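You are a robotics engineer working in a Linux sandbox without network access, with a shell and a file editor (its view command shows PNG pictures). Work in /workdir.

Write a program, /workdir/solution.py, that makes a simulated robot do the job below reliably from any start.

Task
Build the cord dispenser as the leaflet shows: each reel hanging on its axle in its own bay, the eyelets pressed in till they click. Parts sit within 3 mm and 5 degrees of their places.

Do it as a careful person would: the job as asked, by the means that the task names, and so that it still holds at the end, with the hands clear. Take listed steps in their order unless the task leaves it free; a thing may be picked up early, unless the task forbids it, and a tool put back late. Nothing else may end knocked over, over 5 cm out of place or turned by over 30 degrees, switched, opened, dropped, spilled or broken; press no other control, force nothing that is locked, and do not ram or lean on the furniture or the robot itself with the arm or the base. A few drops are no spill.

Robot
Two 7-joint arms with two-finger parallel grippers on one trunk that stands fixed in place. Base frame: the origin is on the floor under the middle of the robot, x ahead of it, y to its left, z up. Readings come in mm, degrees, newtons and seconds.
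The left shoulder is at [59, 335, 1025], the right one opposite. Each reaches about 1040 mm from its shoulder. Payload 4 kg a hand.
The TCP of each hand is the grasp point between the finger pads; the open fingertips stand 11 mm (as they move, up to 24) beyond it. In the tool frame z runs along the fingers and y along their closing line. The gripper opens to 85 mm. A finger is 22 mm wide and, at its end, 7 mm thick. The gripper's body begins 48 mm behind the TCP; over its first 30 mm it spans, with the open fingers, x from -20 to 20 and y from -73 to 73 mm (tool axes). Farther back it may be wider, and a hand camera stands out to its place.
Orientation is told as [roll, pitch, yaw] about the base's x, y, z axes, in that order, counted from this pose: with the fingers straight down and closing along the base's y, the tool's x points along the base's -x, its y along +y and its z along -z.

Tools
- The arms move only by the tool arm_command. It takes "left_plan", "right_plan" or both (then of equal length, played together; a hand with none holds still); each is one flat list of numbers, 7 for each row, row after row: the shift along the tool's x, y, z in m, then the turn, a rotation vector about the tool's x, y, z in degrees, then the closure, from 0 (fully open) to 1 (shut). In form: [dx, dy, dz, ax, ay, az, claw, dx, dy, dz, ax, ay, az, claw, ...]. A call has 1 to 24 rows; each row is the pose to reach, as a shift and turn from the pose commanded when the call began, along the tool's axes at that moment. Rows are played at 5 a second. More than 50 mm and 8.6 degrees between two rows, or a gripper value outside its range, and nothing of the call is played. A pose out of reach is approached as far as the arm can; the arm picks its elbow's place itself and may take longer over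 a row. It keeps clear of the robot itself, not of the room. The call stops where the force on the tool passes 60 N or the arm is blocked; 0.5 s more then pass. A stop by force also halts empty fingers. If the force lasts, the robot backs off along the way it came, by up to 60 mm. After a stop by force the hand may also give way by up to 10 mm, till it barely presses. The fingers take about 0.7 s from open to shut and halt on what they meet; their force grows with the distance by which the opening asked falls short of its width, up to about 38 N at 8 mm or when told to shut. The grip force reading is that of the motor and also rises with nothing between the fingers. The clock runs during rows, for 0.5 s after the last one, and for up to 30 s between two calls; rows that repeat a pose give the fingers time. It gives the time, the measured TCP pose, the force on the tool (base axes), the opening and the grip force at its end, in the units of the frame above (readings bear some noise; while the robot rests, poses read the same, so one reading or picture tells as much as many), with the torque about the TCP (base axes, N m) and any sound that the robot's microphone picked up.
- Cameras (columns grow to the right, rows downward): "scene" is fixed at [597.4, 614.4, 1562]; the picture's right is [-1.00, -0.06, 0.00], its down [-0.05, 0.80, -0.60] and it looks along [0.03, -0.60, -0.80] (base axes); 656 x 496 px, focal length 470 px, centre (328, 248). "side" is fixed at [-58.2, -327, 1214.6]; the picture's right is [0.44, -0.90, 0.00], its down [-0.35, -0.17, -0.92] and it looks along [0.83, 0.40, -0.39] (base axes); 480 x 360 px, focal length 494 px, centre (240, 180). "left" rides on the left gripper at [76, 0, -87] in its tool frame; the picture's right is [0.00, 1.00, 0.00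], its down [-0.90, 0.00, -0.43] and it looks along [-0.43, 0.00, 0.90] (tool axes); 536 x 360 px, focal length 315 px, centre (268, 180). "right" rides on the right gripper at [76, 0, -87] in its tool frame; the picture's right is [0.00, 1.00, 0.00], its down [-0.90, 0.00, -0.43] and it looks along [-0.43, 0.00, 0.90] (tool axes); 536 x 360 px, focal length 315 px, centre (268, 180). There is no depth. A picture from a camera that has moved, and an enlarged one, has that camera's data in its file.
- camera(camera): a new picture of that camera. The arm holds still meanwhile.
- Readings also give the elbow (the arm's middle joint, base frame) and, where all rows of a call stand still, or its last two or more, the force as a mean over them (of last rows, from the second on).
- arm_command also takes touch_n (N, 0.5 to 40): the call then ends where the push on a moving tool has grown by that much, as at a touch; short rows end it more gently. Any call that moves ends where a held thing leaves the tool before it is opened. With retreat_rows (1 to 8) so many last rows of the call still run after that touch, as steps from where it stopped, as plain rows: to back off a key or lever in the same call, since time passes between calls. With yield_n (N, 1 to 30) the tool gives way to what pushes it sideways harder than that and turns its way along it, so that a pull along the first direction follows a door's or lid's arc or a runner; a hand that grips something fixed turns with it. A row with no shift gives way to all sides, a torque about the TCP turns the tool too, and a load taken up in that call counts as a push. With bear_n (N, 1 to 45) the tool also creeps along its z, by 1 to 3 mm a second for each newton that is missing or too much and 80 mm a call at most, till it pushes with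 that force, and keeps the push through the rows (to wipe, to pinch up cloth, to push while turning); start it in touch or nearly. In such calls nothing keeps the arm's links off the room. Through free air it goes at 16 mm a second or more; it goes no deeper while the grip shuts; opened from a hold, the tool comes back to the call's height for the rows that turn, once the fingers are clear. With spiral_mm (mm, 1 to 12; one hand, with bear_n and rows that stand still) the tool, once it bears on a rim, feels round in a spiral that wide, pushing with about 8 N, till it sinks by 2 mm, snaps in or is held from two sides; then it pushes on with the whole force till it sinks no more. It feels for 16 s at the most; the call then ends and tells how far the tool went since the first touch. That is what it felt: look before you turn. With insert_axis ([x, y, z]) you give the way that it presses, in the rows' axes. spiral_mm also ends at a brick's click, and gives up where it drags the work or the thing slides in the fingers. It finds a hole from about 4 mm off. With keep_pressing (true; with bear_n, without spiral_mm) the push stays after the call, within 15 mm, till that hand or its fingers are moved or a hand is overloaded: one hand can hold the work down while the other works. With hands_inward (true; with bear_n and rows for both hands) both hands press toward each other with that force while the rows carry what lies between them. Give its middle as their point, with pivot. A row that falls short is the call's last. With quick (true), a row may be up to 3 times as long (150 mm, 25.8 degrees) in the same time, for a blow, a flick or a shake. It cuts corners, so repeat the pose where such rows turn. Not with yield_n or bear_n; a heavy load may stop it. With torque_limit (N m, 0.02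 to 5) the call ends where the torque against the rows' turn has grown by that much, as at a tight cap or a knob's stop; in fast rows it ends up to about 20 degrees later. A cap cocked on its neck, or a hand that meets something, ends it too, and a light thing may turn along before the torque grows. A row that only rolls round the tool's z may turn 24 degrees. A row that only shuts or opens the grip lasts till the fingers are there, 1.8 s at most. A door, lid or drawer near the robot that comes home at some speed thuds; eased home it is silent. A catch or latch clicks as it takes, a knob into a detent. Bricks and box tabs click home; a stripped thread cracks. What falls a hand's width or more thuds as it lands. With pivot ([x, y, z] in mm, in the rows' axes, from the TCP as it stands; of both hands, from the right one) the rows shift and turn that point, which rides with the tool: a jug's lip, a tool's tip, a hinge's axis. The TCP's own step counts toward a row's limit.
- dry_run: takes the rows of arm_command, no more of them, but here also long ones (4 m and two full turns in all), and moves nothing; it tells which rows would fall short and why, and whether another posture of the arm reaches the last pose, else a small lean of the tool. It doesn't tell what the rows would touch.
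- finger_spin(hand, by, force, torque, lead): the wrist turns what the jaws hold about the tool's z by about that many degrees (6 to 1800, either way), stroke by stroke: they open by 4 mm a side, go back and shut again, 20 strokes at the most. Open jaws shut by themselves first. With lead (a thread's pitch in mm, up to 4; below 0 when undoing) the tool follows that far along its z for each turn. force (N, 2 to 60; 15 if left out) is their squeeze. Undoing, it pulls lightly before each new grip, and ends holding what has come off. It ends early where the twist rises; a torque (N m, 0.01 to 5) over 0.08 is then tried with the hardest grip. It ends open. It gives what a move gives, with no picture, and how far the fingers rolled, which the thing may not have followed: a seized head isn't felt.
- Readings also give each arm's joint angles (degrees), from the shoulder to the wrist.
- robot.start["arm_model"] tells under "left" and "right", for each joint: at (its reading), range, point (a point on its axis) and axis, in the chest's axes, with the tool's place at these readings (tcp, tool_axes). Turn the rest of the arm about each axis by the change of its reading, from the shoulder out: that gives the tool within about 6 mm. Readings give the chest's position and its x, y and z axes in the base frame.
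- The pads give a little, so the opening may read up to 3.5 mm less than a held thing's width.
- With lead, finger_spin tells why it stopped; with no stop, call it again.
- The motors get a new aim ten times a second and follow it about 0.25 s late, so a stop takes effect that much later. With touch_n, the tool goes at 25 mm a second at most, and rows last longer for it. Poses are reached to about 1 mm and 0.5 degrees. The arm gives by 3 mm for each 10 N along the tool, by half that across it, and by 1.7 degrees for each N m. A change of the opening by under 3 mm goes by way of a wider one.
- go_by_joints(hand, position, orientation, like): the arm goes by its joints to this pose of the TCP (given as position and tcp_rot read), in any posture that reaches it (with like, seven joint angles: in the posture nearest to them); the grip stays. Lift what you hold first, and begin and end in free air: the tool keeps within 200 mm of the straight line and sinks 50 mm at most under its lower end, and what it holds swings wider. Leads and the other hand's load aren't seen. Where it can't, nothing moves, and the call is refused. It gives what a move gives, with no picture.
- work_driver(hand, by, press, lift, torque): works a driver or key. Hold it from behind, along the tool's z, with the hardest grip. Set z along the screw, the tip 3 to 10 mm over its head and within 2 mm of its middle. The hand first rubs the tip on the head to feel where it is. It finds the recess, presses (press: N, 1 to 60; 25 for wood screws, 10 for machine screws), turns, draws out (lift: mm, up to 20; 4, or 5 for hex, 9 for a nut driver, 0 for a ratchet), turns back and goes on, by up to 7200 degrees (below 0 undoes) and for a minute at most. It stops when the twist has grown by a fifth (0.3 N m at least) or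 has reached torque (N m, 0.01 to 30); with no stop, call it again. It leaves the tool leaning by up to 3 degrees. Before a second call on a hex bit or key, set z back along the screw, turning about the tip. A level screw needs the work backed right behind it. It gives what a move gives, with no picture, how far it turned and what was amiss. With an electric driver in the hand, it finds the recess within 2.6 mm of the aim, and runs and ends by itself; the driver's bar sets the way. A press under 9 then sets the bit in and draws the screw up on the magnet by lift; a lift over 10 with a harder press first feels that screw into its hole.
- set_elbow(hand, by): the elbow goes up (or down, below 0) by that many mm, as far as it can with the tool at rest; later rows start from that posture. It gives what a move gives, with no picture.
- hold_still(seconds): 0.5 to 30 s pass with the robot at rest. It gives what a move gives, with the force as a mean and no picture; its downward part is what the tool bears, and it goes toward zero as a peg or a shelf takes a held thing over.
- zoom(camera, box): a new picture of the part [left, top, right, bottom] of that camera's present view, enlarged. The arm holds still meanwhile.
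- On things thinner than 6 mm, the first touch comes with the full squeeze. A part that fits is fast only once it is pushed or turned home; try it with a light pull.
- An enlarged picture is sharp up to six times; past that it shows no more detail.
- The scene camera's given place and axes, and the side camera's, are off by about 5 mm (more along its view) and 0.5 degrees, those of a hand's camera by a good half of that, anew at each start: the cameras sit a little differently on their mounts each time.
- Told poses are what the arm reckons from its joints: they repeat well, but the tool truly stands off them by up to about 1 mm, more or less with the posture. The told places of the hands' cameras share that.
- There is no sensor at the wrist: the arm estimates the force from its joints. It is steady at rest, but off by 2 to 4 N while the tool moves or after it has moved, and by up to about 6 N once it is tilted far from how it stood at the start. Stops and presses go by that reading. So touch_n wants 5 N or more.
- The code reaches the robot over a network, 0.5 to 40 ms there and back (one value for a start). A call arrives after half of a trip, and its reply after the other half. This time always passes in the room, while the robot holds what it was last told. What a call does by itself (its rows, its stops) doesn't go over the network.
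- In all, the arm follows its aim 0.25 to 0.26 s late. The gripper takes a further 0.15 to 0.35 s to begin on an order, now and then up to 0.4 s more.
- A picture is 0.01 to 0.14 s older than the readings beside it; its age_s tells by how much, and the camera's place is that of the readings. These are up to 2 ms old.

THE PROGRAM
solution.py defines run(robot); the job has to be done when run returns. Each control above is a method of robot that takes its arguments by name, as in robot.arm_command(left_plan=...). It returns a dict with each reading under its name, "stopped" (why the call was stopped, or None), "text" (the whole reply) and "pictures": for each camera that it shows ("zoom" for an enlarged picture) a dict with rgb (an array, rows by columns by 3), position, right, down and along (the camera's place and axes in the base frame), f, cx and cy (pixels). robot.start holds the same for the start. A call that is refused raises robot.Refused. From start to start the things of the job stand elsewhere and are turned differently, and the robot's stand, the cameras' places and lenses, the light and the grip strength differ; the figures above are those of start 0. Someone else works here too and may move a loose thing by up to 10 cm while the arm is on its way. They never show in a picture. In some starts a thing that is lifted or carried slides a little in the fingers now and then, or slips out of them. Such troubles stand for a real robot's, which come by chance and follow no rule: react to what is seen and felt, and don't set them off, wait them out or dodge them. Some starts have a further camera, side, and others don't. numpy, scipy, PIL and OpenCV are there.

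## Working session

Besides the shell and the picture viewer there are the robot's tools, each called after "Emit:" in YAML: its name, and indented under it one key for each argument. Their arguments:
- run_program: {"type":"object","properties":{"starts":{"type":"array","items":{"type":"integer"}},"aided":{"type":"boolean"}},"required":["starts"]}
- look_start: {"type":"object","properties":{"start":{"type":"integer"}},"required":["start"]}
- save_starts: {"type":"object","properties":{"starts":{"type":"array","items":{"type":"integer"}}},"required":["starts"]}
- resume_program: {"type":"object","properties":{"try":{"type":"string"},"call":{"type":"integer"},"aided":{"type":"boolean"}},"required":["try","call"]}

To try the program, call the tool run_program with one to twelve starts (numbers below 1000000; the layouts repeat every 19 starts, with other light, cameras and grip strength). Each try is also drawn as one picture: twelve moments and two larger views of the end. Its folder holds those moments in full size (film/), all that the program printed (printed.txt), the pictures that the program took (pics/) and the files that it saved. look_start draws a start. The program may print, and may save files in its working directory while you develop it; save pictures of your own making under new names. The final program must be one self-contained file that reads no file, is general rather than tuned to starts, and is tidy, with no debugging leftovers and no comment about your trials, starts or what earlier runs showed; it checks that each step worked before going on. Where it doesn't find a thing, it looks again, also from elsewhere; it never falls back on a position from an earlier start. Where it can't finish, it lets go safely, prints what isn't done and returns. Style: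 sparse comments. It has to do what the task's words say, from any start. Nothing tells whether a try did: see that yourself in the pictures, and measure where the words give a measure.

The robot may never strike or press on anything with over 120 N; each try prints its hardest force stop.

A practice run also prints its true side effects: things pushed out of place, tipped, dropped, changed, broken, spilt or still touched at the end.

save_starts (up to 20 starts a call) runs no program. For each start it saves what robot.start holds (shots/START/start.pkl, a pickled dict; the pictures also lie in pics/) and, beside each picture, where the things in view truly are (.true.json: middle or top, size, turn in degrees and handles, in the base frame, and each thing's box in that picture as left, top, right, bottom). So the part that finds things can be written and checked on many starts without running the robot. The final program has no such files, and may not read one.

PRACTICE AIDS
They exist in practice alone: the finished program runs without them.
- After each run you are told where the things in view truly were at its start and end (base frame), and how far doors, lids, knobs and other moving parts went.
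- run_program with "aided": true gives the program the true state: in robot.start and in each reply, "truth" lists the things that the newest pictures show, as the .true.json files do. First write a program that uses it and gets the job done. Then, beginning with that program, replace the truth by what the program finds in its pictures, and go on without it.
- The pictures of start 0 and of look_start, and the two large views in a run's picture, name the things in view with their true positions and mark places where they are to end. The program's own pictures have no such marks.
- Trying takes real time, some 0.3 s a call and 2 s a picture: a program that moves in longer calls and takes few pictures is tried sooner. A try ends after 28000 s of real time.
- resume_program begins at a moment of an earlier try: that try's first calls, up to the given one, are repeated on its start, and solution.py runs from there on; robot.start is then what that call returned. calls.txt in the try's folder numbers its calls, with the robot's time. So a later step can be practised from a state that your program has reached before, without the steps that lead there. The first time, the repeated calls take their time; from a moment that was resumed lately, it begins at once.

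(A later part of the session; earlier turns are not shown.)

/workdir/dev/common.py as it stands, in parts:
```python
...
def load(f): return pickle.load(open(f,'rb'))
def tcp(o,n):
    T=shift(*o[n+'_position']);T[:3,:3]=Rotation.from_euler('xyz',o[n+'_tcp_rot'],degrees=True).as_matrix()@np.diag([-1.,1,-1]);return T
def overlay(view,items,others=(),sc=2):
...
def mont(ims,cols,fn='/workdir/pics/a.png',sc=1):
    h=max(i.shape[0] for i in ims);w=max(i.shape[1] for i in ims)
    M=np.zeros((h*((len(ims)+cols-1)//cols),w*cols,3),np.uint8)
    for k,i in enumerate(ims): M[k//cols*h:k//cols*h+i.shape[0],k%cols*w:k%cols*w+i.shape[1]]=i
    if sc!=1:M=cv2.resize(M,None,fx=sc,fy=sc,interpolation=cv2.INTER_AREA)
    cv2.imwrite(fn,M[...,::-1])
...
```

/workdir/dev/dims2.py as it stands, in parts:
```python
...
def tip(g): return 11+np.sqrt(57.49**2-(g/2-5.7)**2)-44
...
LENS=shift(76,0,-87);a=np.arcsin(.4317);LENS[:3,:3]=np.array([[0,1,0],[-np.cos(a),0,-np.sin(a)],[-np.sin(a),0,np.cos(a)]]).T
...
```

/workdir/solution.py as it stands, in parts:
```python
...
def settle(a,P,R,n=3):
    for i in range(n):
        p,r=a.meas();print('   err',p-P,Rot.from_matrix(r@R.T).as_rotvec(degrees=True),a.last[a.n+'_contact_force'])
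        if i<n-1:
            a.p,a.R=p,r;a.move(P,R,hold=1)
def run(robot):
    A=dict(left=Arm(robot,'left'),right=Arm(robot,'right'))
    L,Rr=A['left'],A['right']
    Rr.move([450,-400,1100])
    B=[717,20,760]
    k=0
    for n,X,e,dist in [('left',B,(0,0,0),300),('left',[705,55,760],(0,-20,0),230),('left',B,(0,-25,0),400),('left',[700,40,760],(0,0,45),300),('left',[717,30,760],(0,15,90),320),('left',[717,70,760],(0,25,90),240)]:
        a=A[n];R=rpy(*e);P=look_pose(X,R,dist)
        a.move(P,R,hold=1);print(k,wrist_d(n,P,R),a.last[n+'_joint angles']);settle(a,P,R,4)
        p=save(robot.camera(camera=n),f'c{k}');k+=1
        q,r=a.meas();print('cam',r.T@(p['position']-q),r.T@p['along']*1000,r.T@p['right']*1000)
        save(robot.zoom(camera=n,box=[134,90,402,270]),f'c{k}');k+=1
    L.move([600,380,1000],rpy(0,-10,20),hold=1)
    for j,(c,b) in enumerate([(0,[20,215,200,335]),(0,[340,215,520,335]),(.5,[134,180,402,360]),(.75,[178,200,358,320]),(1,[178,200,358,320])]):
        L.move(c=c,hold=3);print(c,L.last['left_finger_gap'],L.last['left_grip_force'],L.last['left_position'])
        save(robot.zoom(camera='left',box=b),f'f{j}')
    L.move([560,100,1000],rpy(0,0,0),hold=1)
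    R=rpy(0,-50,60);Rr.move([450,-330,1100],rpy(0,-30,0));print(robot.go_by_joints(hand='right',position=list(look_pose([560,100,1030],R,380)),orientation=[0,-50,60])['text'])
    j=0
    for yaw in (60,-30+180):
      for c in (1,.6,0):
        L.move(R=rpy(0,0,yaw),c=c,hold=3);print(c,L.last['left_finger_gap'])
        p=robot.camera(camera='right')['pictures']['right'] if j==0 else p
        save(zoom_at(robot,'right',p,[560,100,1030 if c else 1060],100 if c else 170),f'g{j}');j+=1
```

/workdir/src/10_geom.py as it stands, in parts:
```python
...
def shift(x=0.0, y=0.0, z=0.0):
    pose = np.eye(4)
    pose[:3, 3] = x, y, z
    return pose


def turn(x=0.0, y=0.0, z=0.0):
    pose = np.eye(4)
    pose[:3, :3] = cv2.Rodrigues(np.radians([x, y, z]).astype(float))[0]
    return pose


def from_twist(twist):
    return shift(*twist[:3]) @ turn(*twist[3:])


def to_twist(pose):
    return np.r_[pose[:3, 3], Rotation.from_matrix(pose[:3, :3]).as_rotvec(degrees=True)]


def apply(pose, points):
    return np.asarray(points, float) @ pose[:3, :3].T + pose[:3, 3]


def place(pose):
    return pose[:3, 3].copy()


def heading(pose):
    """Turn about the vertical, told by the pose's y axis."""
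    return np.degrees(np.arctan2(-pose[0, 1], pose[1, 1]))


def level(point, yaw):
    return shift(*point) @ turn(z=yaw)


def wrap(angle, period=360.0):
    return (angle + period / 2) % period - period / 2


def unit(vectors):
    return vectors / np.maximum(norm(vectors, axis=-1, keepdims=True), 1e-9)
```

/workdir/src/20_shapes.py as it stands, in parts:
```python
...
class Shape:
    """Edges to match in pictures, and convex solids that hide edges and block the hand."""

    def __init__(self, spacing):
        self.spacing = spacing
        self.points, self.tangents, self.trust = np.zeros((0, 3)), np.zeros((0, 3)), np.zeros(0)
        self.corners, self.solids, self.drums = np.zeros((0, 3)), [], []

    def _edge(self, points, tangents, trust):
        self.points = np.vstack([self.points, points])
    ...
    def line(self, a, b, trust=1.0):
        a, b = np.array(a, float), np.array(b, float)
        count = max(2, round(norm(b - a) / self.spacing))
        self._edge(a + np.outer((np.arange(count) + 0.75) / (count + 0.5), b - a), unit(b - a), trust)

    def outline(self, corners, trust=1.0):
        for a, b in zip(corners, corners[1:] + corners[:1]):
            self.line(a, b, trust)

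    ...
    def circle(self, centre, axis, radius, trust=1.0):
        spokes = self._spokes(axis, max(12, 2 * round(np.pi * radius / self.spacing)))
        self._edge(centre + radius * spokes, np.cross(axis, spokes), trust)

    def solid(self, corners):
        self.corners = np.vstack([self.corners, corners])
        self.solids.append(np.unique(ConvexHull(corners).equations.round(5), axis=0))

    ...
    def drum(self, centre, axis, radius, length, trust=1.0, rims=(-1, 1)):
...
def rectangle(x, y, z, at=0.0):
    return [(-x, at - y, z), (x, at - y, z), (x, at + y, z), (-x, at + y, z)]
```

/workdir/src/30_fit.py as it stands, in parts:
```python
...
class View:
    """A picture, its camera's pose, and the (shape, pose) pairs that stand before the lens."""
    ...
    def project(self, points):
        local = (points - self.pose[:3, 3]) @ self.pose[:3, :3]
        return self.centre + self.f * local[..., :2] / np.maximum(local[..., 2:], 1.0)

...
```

View /workdir/pics/a.png

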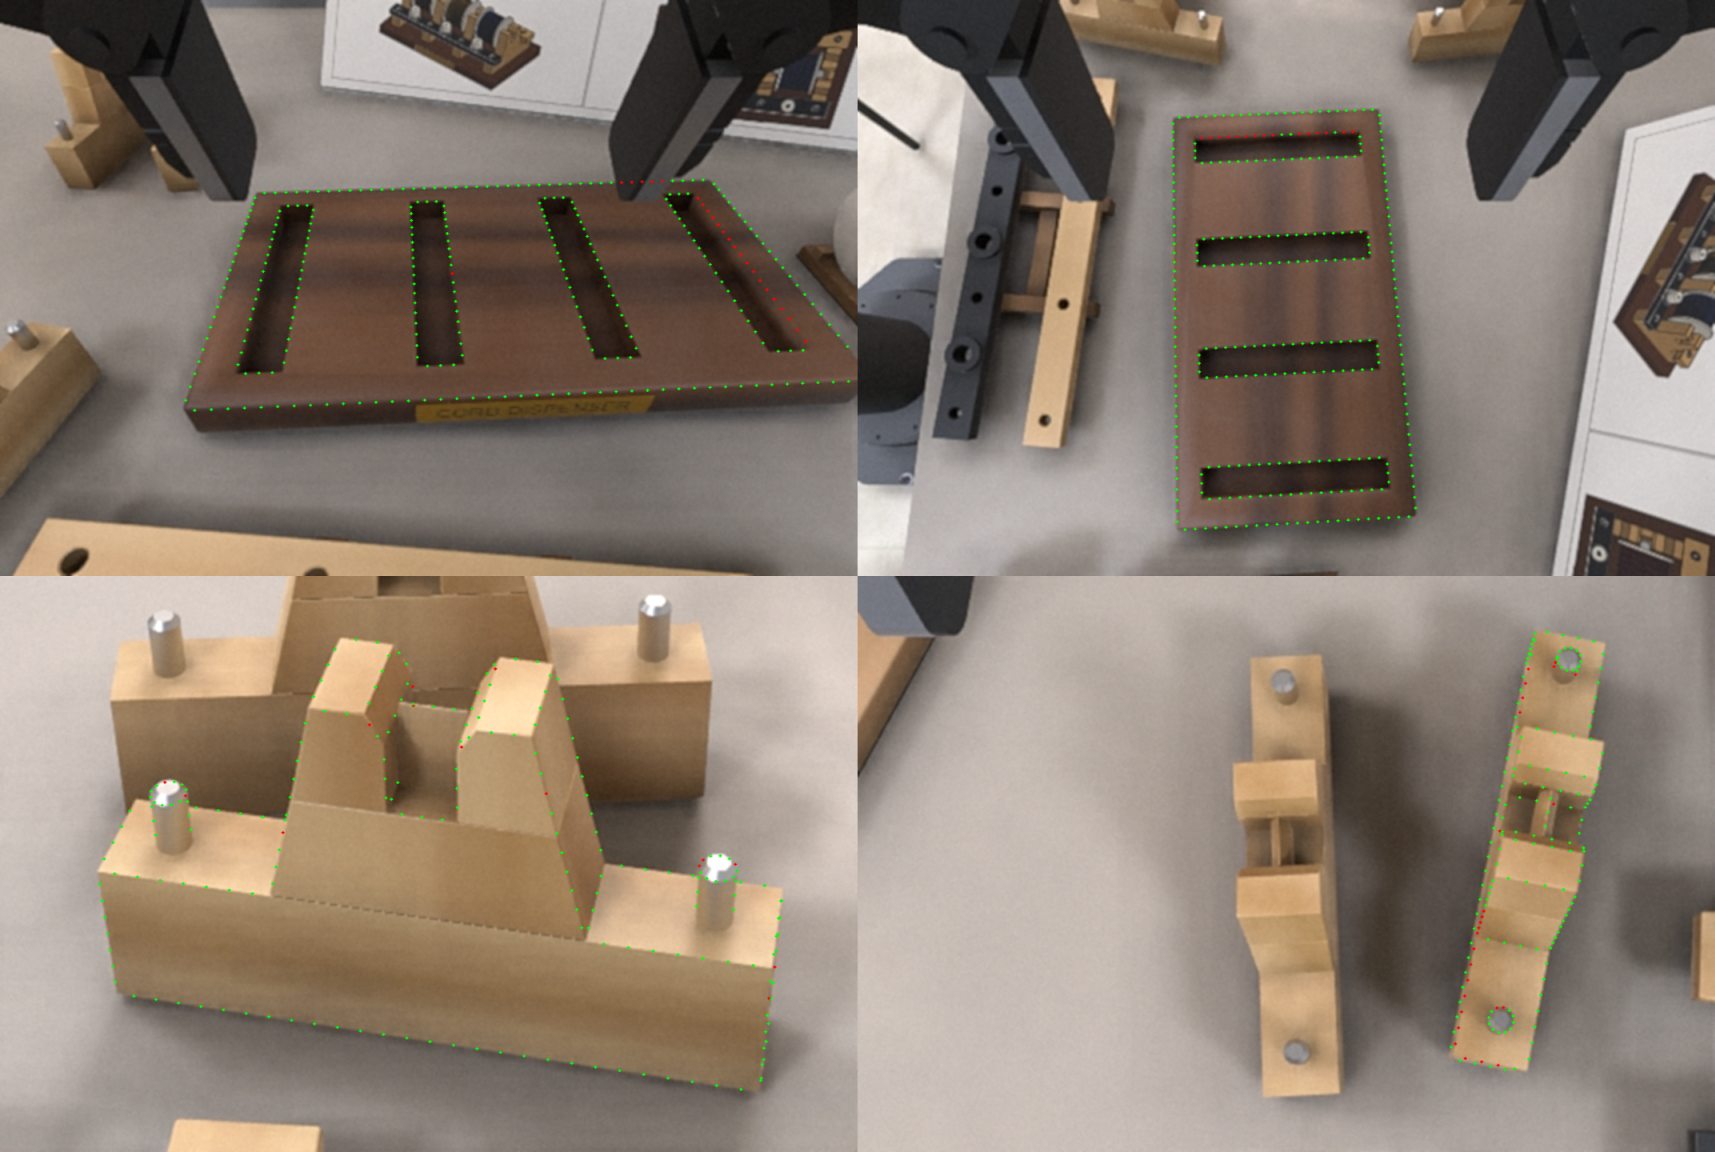

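```bash
cd /workdir; sed -i "s/^print(to_twist(inv(LENS)@inv(tcp(F.*/print({k:v for k,v in F[1]['o'].items() if k!='truth'},{k:v for k,v in load('runs\/005_start0\/c0.pkl')['o'].items() if k!='truth'})/" dev/dims2.py; time python3 dev/dims2.py
```

```text
{'stopped': None, 'text': '2.98 times; it has an f, cx and cy of its own', '2.98 times; it has an f, cx and cy of its own': ''} {'stopped': None, 'text': 'taken', 'taken': ''}
si=0.11(0.37), gi=1.64(0.50), go=6.74(0.56), L=37.36(0.52), sl=0.22(0.21) rms 0.01974150577110813
85.3 [-0.8  -1.15 -2.33 -0.16 -0.65 -0.2 ]
si=0.02(0.26), gi=1.43(0.36), go=6.54(0.44), L=37.52(0.61), sl=0.18(0.12) rms 0.02069083029723263
42.8 [-0.17 -1.12 -2.93 -0.15 -1.12 -0.16]
si=0.12(0.16), gi=0.87(0.21), go=7.40(0.33), L=37.41(0.66), sl=0.01(0.10) rms 0.024366327851555427
20.9 [-0.77 -0.69 -1.44 -0.2  -0.32  1.88]
si=0.00(1.00), gi=0.82(0.06), go=5.99(0.13), L=37.91(0.67), sl=-0.06(0.10) rms 0.0818256405552463
0 [-3.83 -1.23  2.17 -0.18  0.62  0.52]
0 left [-0.2   0.59  0.39  0.   -0.05  0.  ] [ 1.36 -0.74  1.58  0.49 -0.12  0.03] 0.88 315.3
0 right [-1.55 -0.6   0.67  0.04 -0.07 -0.01] [ 0.87 -3.46 -4.59  0.35 -0.15 -0.03] 0.96 315.3
1 left [ 0.5   0.2   0.17  0.16  0.18 -0.03] [-0.14 -0.36  1.19  0.48 -0.08  0.16] 0.91 315.3
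1 right [-0.52  0.02  1.34  0.13  0.08 -0.03] [-2.82 -1.01 -1.97  0.57 -0.13 -0.17] 0.87 315.3
2 left [ 0.4  -1.08 -0.52  0.08  0.02  0.03] [-0.43  0.9  -1.16  0.96 -0.1   0.13] 0.94 315.3
2 right [ 1.58 -0.49  0.91  0.03  0.05  0.08] [ 0.81 -2.66 -1.48  0.55 -0.11  0.03] 0.92 315.3
3 left [ 0.77  0.07 -0.04  0.02 -0.07 -0.07] [ 0.77  3.7  -1.62  0.9   0.07 -0.04] 0.62 315.3
3 right [-0.7   0.11  1.16  0.05 -0.02 -0.1 ] [ 3.13  1.81  3.63  0.23  0.46 -0.12] 0.94 315.3
4 left [ 0.1  -0.9  -0.21  0.11 -0.06 -0.04] [-3.59  1.84  0.55  0.47  0.19  0.34] 0.89 315.3
4 right [ 1.17 -0.6   0.9   0.08 -0.04 -0.02] [-0.35  0.75 -3.57  0.56  0.08 -0.02] 0.84 315.3
[ 0.04 -0.58  0.31  0.08  0.01 -0.01 -0.09  0.11 -0.03  0.57 -0.04  0.01] [0.74 0.58 0.5  0.05 0.06 0.06 1.94 1.63 2.95 0.24 0.16 0.19] [2.24 1.64 3.11 0.25 0.19 0.2 ]
w=11.11(0.03), L=120.18(0.18), hr=3.37(0.02) rms 0.12580991403927108
[array([582.35,  51.95, 754.14,   0.01,   0.01,  -4.12]), array([581.63,  52.42, 754.06,   0.07,   0.06,  -4.  ])]
w=11.01(0.02), hr=3.54(0.02), br=10.58(0.03), ir=5.57(0.03) rms 0.136428153148997
[array([528.71,  55.78, 753.94,   0.22,  -0.85,  -4.09]), array([528.55,  55.76, 753.81,   0.04,   0.17,  -4.11]), array([527.44,  56.17, 754.1 ,   0.02,   0.87,  -4.05])]
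r=23.08(0.05), t=3.10(0.04), w=23.05(0.05) rms 0.08162125753882449
[array([ 641.44, -179.78,  772.44,    0.12,    0.  ,    3.22]), array([ 638.05, -181.39,  770.82,    0.25,    0.01,    3.17])]
r=4.83(0.03), er=2.68(0.16), L=30.64(0.07) rms 0.13203500492460915
[array([ 680.2 , -271.63,  761.22,   -0.59,   -0.02,    4.11]), array([ 678.28, -273.46,  760.67,   -0.46,   -0.02,    4.34])]
r=9.12(0.05), tr=8.24(0.05), hr=2.45(0.05), h=10.74(0.10) rms 0.08200205974277071
[array([696.16, 396.29, 751.19,  -0.  ,   0.  ,   0.  ]), array([696.08, 389.64, 756.13,  -0.  ,  -0.  ,  -0.  ])]
real	0m4.269s
user	0m3.803s
sys	0m0.206s
```

```bash
cd /workdir; cat > dev/dims3.py <<'E'
__name__='x';exec(open('dev/dims2.py').read().split("F=[load")[0])
F=[load(f'runs/005_start0/f{j}.pkl') for j in range(5)]
vs=[View(p,LENS) for p in F]
# rectify the pads' side faces (plane x=11) for the five zooms
T=from_twist([-0.8,-1.15,-2.33,-0.16,-0.65,-0.2])
ims=[]
for v,g,e in zip(vs,(85.3,85.3,42.8,20.9,0),(-1,1,1,1,1)):
    yy,zz=np.meshgrid(np.arange(-4,12,.05),np.arange(-40,3,.05))
    P=np.stack([11+0*yy,e*(g/2+yy),tip(g)+zz],-1)
    uv=v.project(apply(T,P.reshape(-1,3))).reshape(*yy.shape,2).astype(np.float32)
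    im=cv2.remap((255*(v.rgb/255.)**.6).astype(np.uint8),uv,None,cv2.INTER_CUBIC)
    im[::20,::20]=(255,0,0);im[1::20,::20]=(255,0,0);im[::4,80]=(0,255,0);im[800,::4]=(0,255,0);ims.append(im)
mont(ims,5)
E
python3 dev/dims3.py
```

```text
(no output)
```

View /workdir/pics/a.png

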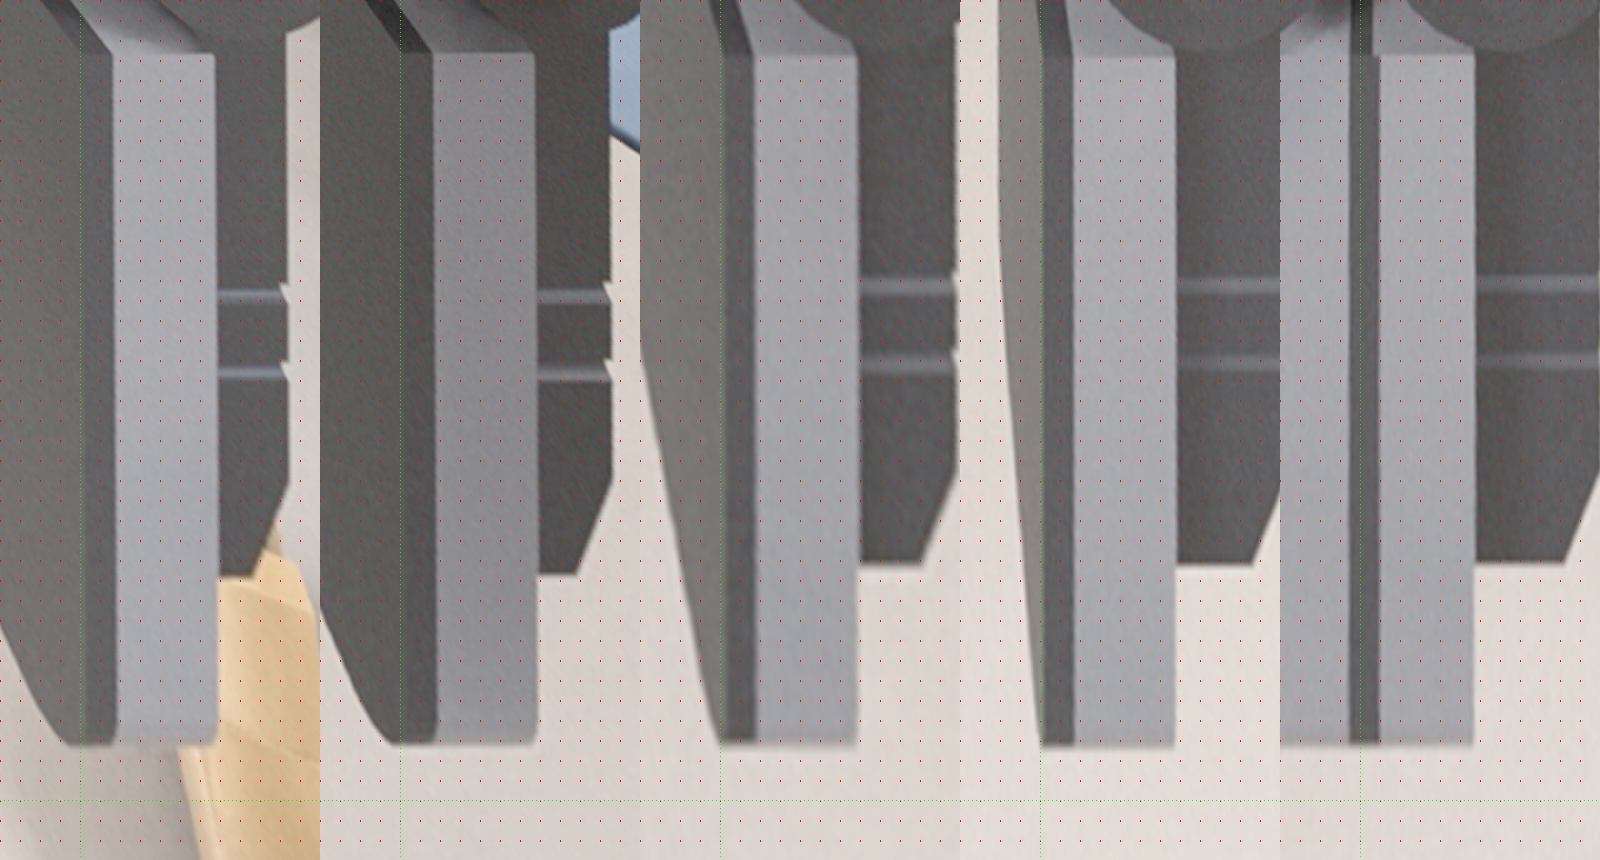

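```bash
cd /workdir; cat >> src/20_shapes.py <<'E'

# In each part's own frame x runs from the dispenser's front to its back, y to its left and z up.
SLOTS = (-105, -35, 35, 105)
BAYS = {"red": 70, "yellow": 0, "blue": -70}
PIN_X = 45


def base_shape():
    shape = Shape(6)
    shape.box((-69, 69), (-129, 129), (0, 18.5))
    shape.outline(rectangle(69.7, 129.7, 19), 0.2)
    for y in SLOTS:
        shape.outline(rectangle(55.2, 9.05, 20, y))
    return shape


def cheek_shape():
    shape = Shape(4)
    half = [(55, 1.5), (55, 30), (25.9, 30), (17, 70), (9, 70), (5.6, 66), (5.6, 52)]
    profile = half + [(-x, z) for x, z in half[::-1]]
    for y in (-9, 9):
        shape.outline([(x, y, z) for x, z in profile])
    for x, z in profile:
        shape.line((x, -9, z), (x, 9, z))
    shape.box((-55, 55), (-9, 9), (1.5, 30))
    shape.box((-6, 6), (-1.5, 1.5), (50, 64))
    shape.solid([(e * x, y, z) for x, z in ((26.1, 29), (21, 52)) for e in (-1, 1) for y in (-9, 9)])
    for e in (-1, 1):
        shape.solid([(e * x, y, z) for x, z in [(21.2, 51), (5.6, 51)] + half[3:] for y in (-9, 9)])
        shape.drum((e * PIN_X, 0, 35), Z, 2.95, 10, rims=())
    return shape


def rail_shape(bosses):
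    shape = Shape(5)
    shape.box((-10.6, 10.6), (-119.6, 119.6), (0.3, 9.7))
    for z in (0.3, 9.7):
        shape.outline(rectangle(10.85, 119.85, z), 0.5)
    shape.spacing = 1.5
    for y in SLOTS:
        shape.circle(np.array([0, y, 10]), Z, 3.45)
    shape.spacing = 2.5
    for y in bosses:
        shape.drum((0, y, 12), Z, 10.6, 4, 0.6, rims=(1,))
        shape.circle(np.array([0, y, 14]), Z, 5.6)
    return shape


def eyelet_shape():
    shape = Shape(2)
    shape.drum((0, 0, 5.1), Z, 9, 10.2, rims=(-1,))
    shape.circle(10.6 * Z, Z, 8.7, 0.6)
    shape.drum((0, 0, -4), Z, 5.3, 8, 0.6, rims=(-1,))
    shape.spacing = 1
    shape.circle(11 * Z, Z, 2.5)
    return shape


def reel_shape():
    shape = Shape(4)
    shape.drum((0, 0, 0), Y, 23, 41, 0.5, rims=())
    for e in (-1, 1):
        shape.drum((0, e * 21.5, 0), Y, 28, 3)
        shape.circle(e * 23 * Y, Y, 6)
    return shape


def axle_shape():
    shape = Shape(3)
    shape.drum((0, 0, 0), Y, 5, 60, rims=())
    shape.spacing = 1.3
    for e in (-1, 1):
        shape.circle(e * 31.5 * Y, Y, 3.5)
        shape.circle(e * 30 * Y, Y, 5, 0.6)
    return shape


def fingertip(gap):
    """How far the fingertips stand beyond the TCP at an opening."""
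    return np.sqrt(57.49 ** 2 - (gap / 2 - 5.7) ** 2) - 33


def pads_shape(gap):
    shape, tip = Shape(1.5), fingertip(gap)
    for e in (-1, 1):
        face, inner, outer = (e * (gap / 2 + d) for d in (0.15, 1.7, 6.8))
        for x, y in ((-11, face), (11, inner), (11, outer)):
            shape.line((x, y, tip - 37.4), (x, y, tip - 4))
        for x, z in ((11, tip - 37.4), (10.4, tip - 1.9)):
            shape.line((x, inner, z), (x, outer, z))
    return shape


def hand_shape(gap):
    shape, tip, half = Shape(8), fingertip(gap), gap / 2
    for e in (-1, 1):
        shape.solid([(s * x, e * y, z) for s in (-1, 1) for y in (half, half + 7)
                     for x, z in ((11, tip - 38), (11, tip - 2), (9, tip))])
        shape.box((-8, 8), (e * (half + 6), e * (half + 13.5)), (tip - 40, tip - 5))
        shape.solid([(x, e * y, z) for x in (-19, 19) for y, z in (
            (half + 1, tip - 42), (half + 6, tip - 36), (half + 31, tip - 41), (63 + gap / 8, tip - 88), (6, -78))])
    shape.box((-20, 20), (-45, 45), (-80, -48))
    shape.box((-55, 45), (-46, 46), (-200, -80))
    shape.box((62, 106), (-16, 16), (-122, -90))
    return shape


BASE, CHEEK, EYELET, REEL, AXLE = base_shape(), cheek_shape(), eyelet_shape(), reel_shape(), axle_shape()
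TIE_RAIL, GUIDE_RAIL = rail_shape(()), rail_shape(BAYS.values())

E
cat > src/50_arm.py <<'E'

# ---------------------------------------------------------------- an arm and its camera

DOWN = turn(y=180)
LENS = shift(76, 0, -87) @ turn(y=-25.55) @ turn(z=90)
OPEN = 85.3


class Setback(Exception):
    """A step did not work out and may be tried again."""


def lean_of(pose):
    """The tool's lean from the vertical, as a rotation vector in the base frame."""
    axis = np.cross(-Z, pose[:3, 2])
    return unit(axis) * np.degrees(np.arctan2(norm(axis), -pose[2, 2]))


def yaw_of(pose):
    return heading(turn(*-lean_of(pose)) @ pose)


def raised(pose, height):
    return shift(z=height) @ pose


class Arm:
    def __init__(self, robot, name):
        self.robot, self.name = robot, name
        self.side = 1 if name == "left" else -1
        self.shoulder = np.add(robot.start["chest position"], robot.start["arm_model"][name]["point"][1])
        self.mount_error = np.eye(4)
        self.opening = OPEN
        self.sounds = []
        self.read(robot.start)
        self.aim = self.pose

    def read(self, reply):
        angles = Rotation.from_euler("xyz", reply[self.name + "_tcp_rot"], degrees=True)
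        self.pose = shift(*reply[self.name + "_position"]) @ turn(*angles.as_rotvec(degrees=True)) @ DOWN
        self.gap = reply[self.name + "_finger_gap"]
        self.force = np.array(reply[self.name + "_contact_force"])
        self.joints = reply[self.name + "_joint angles"]

    def posture(self, pose):
        """The wrist's distance from the shoulder, its bend and its roll, with the elbow up and out."""
        out = place(pose) - 309.5 * pose[:3, 2] - self.shoulder
        span, ahead = norm(out), unit(out)
        outward = unit(np.cross(Z, ahead))
        elbow = 0.82 * np.cross(ahead, outward) + 0.57 * self.side * outward
        slant = np.arccos(np.clip((span ** 2 + 314.5 ** 2 - 421 ** 2) / (2 * span * 314.5), -1, 1))
        forearm = (np.cos(slant) * ahead - np.sin(slant) * elbow) @ pose[:3, :3]
        return span, np.degrees(np.arccos(forearm[2])), -self.side * np.degrees(np.arctan2(forearm[1], forearm[0]))

    def strain(self, pose):
        """0 for an easy pose, growing towards the arm's limits; infinite beyond them."""
        span, bend, roll = self.posture(pose)
        if not 300 < span < 731 or bend > 113 or abs(roll) > 177:
            return np.inf
        return (max(span - 690, 0) / 20) ** 2 + (max(abs(roll) - 160, 0) / 6) ** 2 + max(bend - 103, 0) / 5

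    def play(self, poses, **options):
        """Plays poses as rows. Returns why the arm stopped early, or None."""
        claw = float(np.interp(self.opening, (0, 20.9, 42.8, OPEN), (1, 0.75, 0.5, 0)))
        for first in range(0, len(poses), 20):
            batch = poses[first:first + 20]
            rows = [[*to_twist(inv(self.aim) @ pose) / (1e3, 1e3, 1e3, 1, 1, 1), claw] for pose in batch]
            reply = self.robot.arm_command(**{self.name + "_plan": np.ravel(rows).tolist()}, **options)
            self.read(reply)
            self.sounds += [line for line in reply["text"].splitlines() if "click" in line]
            if reply["stopped"] or "out of reach" in reply["text"] or "bear_n" in options:
                self.aim = self.pose
                return reply["stopped"] or ("bear_n" not in options and "out of reach") or None
            self.aim = batch[-1]
        return None

    def way(self, goal, step, turn_step):
        """Poses on the straight line to goal; the wrist rolls the way round that its joint allows."""
        start = self.aim
        spin = wrap(yaw_of(goal) - yaw_of(start))
        if abs(spin) > 5 or norm(place(goal) - place(start)) > 120:
            spin += 360 * round((self.side * (self.joints[6] - self.posture(goal)[2]) - spin) / 360)
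        a, b = (np.r_[place(pose), lean_of(pose)] for pose in (start, goal))
        count = int(max(norm(b[:3] - a[:3]) / step, (norm(b[3:] - a[3:]) + abs(spin)) / turn_step)) + 1
        strides = np.ones(count) if count < 2 or step < 10 else np.r_[0.4, np.ones(count - 1), 0.5, 0.15]
        return [from_twist(a + t * (b - a)) @ turn(z=yaw_of(start) + t * spin) @ DOWN
                for t in np.cumsum(strides) / strides.sum()]

    def move(self, goal, step=45.0, turn_step=8.0):
        for _ in range(3):
            stop = self.play(self.way(goal, step, turn_step))
            if stop is None or np.abs(to_twist(inv(goal) @ self.pose)).max() < 1.5:
                return
            if stop != "out of reach":
                break
        raise Setback(f"the {self.name} arm stopped: {stop}")

    def feel(self, goal, force, step=3.0):
        """Moves slowly to goal. True if something stopped the hand on the way."""
        return self.play(self.way(goal, step, 2.0), touch_n=force) is not None

    def trim(self, share=0.8):
        """Takes the arm's present lag behind its aim into account for the next move."""
        self.aim = self.aim @ from_twist(to_twist(inv(self.aim) @ self.pose) * share * np.repeat((1, 0.6), 3))

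    def grip(self, opening):
        if opening != self.opening:
            self.opening = opening
            self.play([self.aim] * 3)

    def look(self, points=None):
        """A picture of the hand's camera, enlarged to the given points if any."""
        box = None
        if points is not None:
            told = self.robot.start["pictures"][self.name]
            whole = View(told, self.pose @ LENS @ self.mount_error)
            pixels = np.clip(whole.project(points), 0, whole.size)
            half = whole.size / 2 * np.clip(((np.ptp(pixels, axis=0) + 36) / whole.size).max(), 0.25, 1)
            middle = np.clip((pixels.min(0) + pixels.max(0)) / 2, half, whole.size - half)
            if half[0] < 0.42 * whole.size[0]:
                box = [int(v) for v in (*(middle - half), *(middle + half))]
        reply = self.robot.zoom(camera=self.name, box=box) if box else self.robot.camera(camera=self.name)
        picture = reply["pictures"]["zoom" if box else self.name]
        return View(picture, self.pose @ LENS @ self.mount_error, [(hand_shape(self.gap), self.pose)])

    def calibrate(self):
        """Finds how the camera sits on its mount from where it sees the open finger pads."""
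        pads = pads_shape(self.gap)
        views = [self.look(apply(self.pose, half)) for half in np.split(pads.points, 2)]
        trials = [fit(views, pads, self.pose @ shift(*offset), (3, 3, 3, 0.25, 0.25, 0.25))
                  for offset in np.vstack([np.zeros(3), 4 * np.eye(3), -4 * np.eye(3)])]
        seen, score = max(trials, key=lambda trial: trial[1])
        if score > 0.7:
            self.mount_error = inv(LENS) @ inv(seen) @ views[0].pose
        return score > 0.7

    def viewpoint(self, spot, distance, avoid=()):
        """The easiest pose whose camera looks steeply at spot, from other sides than the eyes to avoid."""
        out = spot - self.shoulder
        bearing = np.degrees(np.arctan2(out[1], out[0]))
        best, least = None, np.inf
        for lean, yaw in itertools.product(range(0, 41, 8), range(0, 181, 15)):
            pose = turn(z=bearing) @ turn(y=-lean) @ turn(z=self.side * yaw) @ DOWN
            pose[:3, 3] = spot - apply(pose @ LENS, distance * unit(np.array([0, -0.12, 1])))
            sight = unit(place(pose @ LENS) - spot)
            cost = self.strain(pose) + 12 * (1 - sight[2]) + abs(self.posture(pose)[2] - self.joints[6]) / 40
            cost += sum(12 * max(0, 0.5 - norm(sight - unit(eye - spot))) for eye in avoid)
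            if cost < least:
                best, least = pose, cost
        return best

E
cat > dev/tail.py <<'E'


class _Log:
    def __init__(s, robot):
        s.r, s.Refused, s.start, s.log = robot, robot.Refused, robot.start, []
        s.keep('start', {}, robot.start)

    def keep(s, n, k, o):
        o = dict(o)
        o['pictures'] = {c: {**p, 'rgb': cv2.imencode('.png', np.asarray(p['rgb']))[1]} for c, p in o.get('pictures', {}).items()}
        s.log.append((n, k, o))

    def __getattr__(s, n):
        def f(**k):
            o = getattr(s.r, n)(**k)
            s.keep(n, k, o)
            if n not in ('camera', 'zoom'):
                ex = [l for l in o['text'].split('\n') if not l.startswith(('left_', 'right_', 'chest', 'time_s', 'left joints', 'right joints'))]
                if ex:
                    dbg('TEXT', ex)
            return o
        return f


_run, _lines = run, []


def dbg(*a):
    _lines.append(f'[{len(_L.log)-1}] ' + ' '.join(str(round(float(x), 2)) if isinstance(x, float) else str(x) for x in a))


def run(robot):
    global _L
    import pickle, traceback, time
    np.set_printoptions(precision=2, suppress=True, linewidth=200)
    _L = _Log(robot)
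    t0 = time.time()
    try:
        _run(_L)
    except Exception:
        dbg(traceback.format_exc()); print(traceback.format_exc()[-600:])
    finally:
        dbg('real', time.time() - t0, 'cpu', time.process_time())
        pickle.dump(_L.log, open('log.pkl', 'wb'))
        open('dbg.txt', 'w').write('\n'.join(_lines) + '\n')
E
cat >> dev/common.py <<'E'
def dbg(*a): print(*[round(float(x),2) if isinstance(x,float) else x for x in a])
def loadlog(d):
    L=load(d+'/log.pkl')
    for n,k,o in L:
        for p in o['pictures'].values(): p['rgb']=cv2.imdecode(p['rgb'],1)
    return L
class Replay:
    class Refused(Exception): pass
    class End(BaseException): pass
    def __init__(s,d): s.log=loadlog(d);s.start=s.log[0][2];s.i=0
    def __getattr__(s,n):
        def f(**k):
            s.i+=1
            if s.i>=len(s.log) or s.log[s.i][0]!=n: raise s.End(f'{s.i} {n}')
            return s.log[s.i][2]
        return f
def rundir(k): return glob.glob(f'/workdir/runs/{int(k):03d}_*')[0]
E
cat > dev/t1.py <<'E'
def run(robot):
    L,R=Arm(robot,'left'),Arm(robot,'right')
    global VIEWS;VIEWS=[]
    for a in (L,R):
        dbg(a.calibrate(),to_twist(a.mount_error),a.posture(a.pose),a.joints)
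    for a,spots in ((R,[(620,-230),(790,-200)]),(L,[(600,30),(770,30),(810,300),(620,310)])):
        for s in spots:
            a.move(a.viewpoint(np.array([*s,760.]),340));VIEWS.append(a.look());dbg(place(a.pose),lean_of(a.pose),yaw_of(a.pose),np.array(a.posture(a.pose)),a.joints)
        if a is R: a.move(level((480,-480,1050),-35)@DOWN)
E
cat src/*.py dev/t1.py dev/tail.py > solution.py; python3 solution.py
```

```text
(no output)
```

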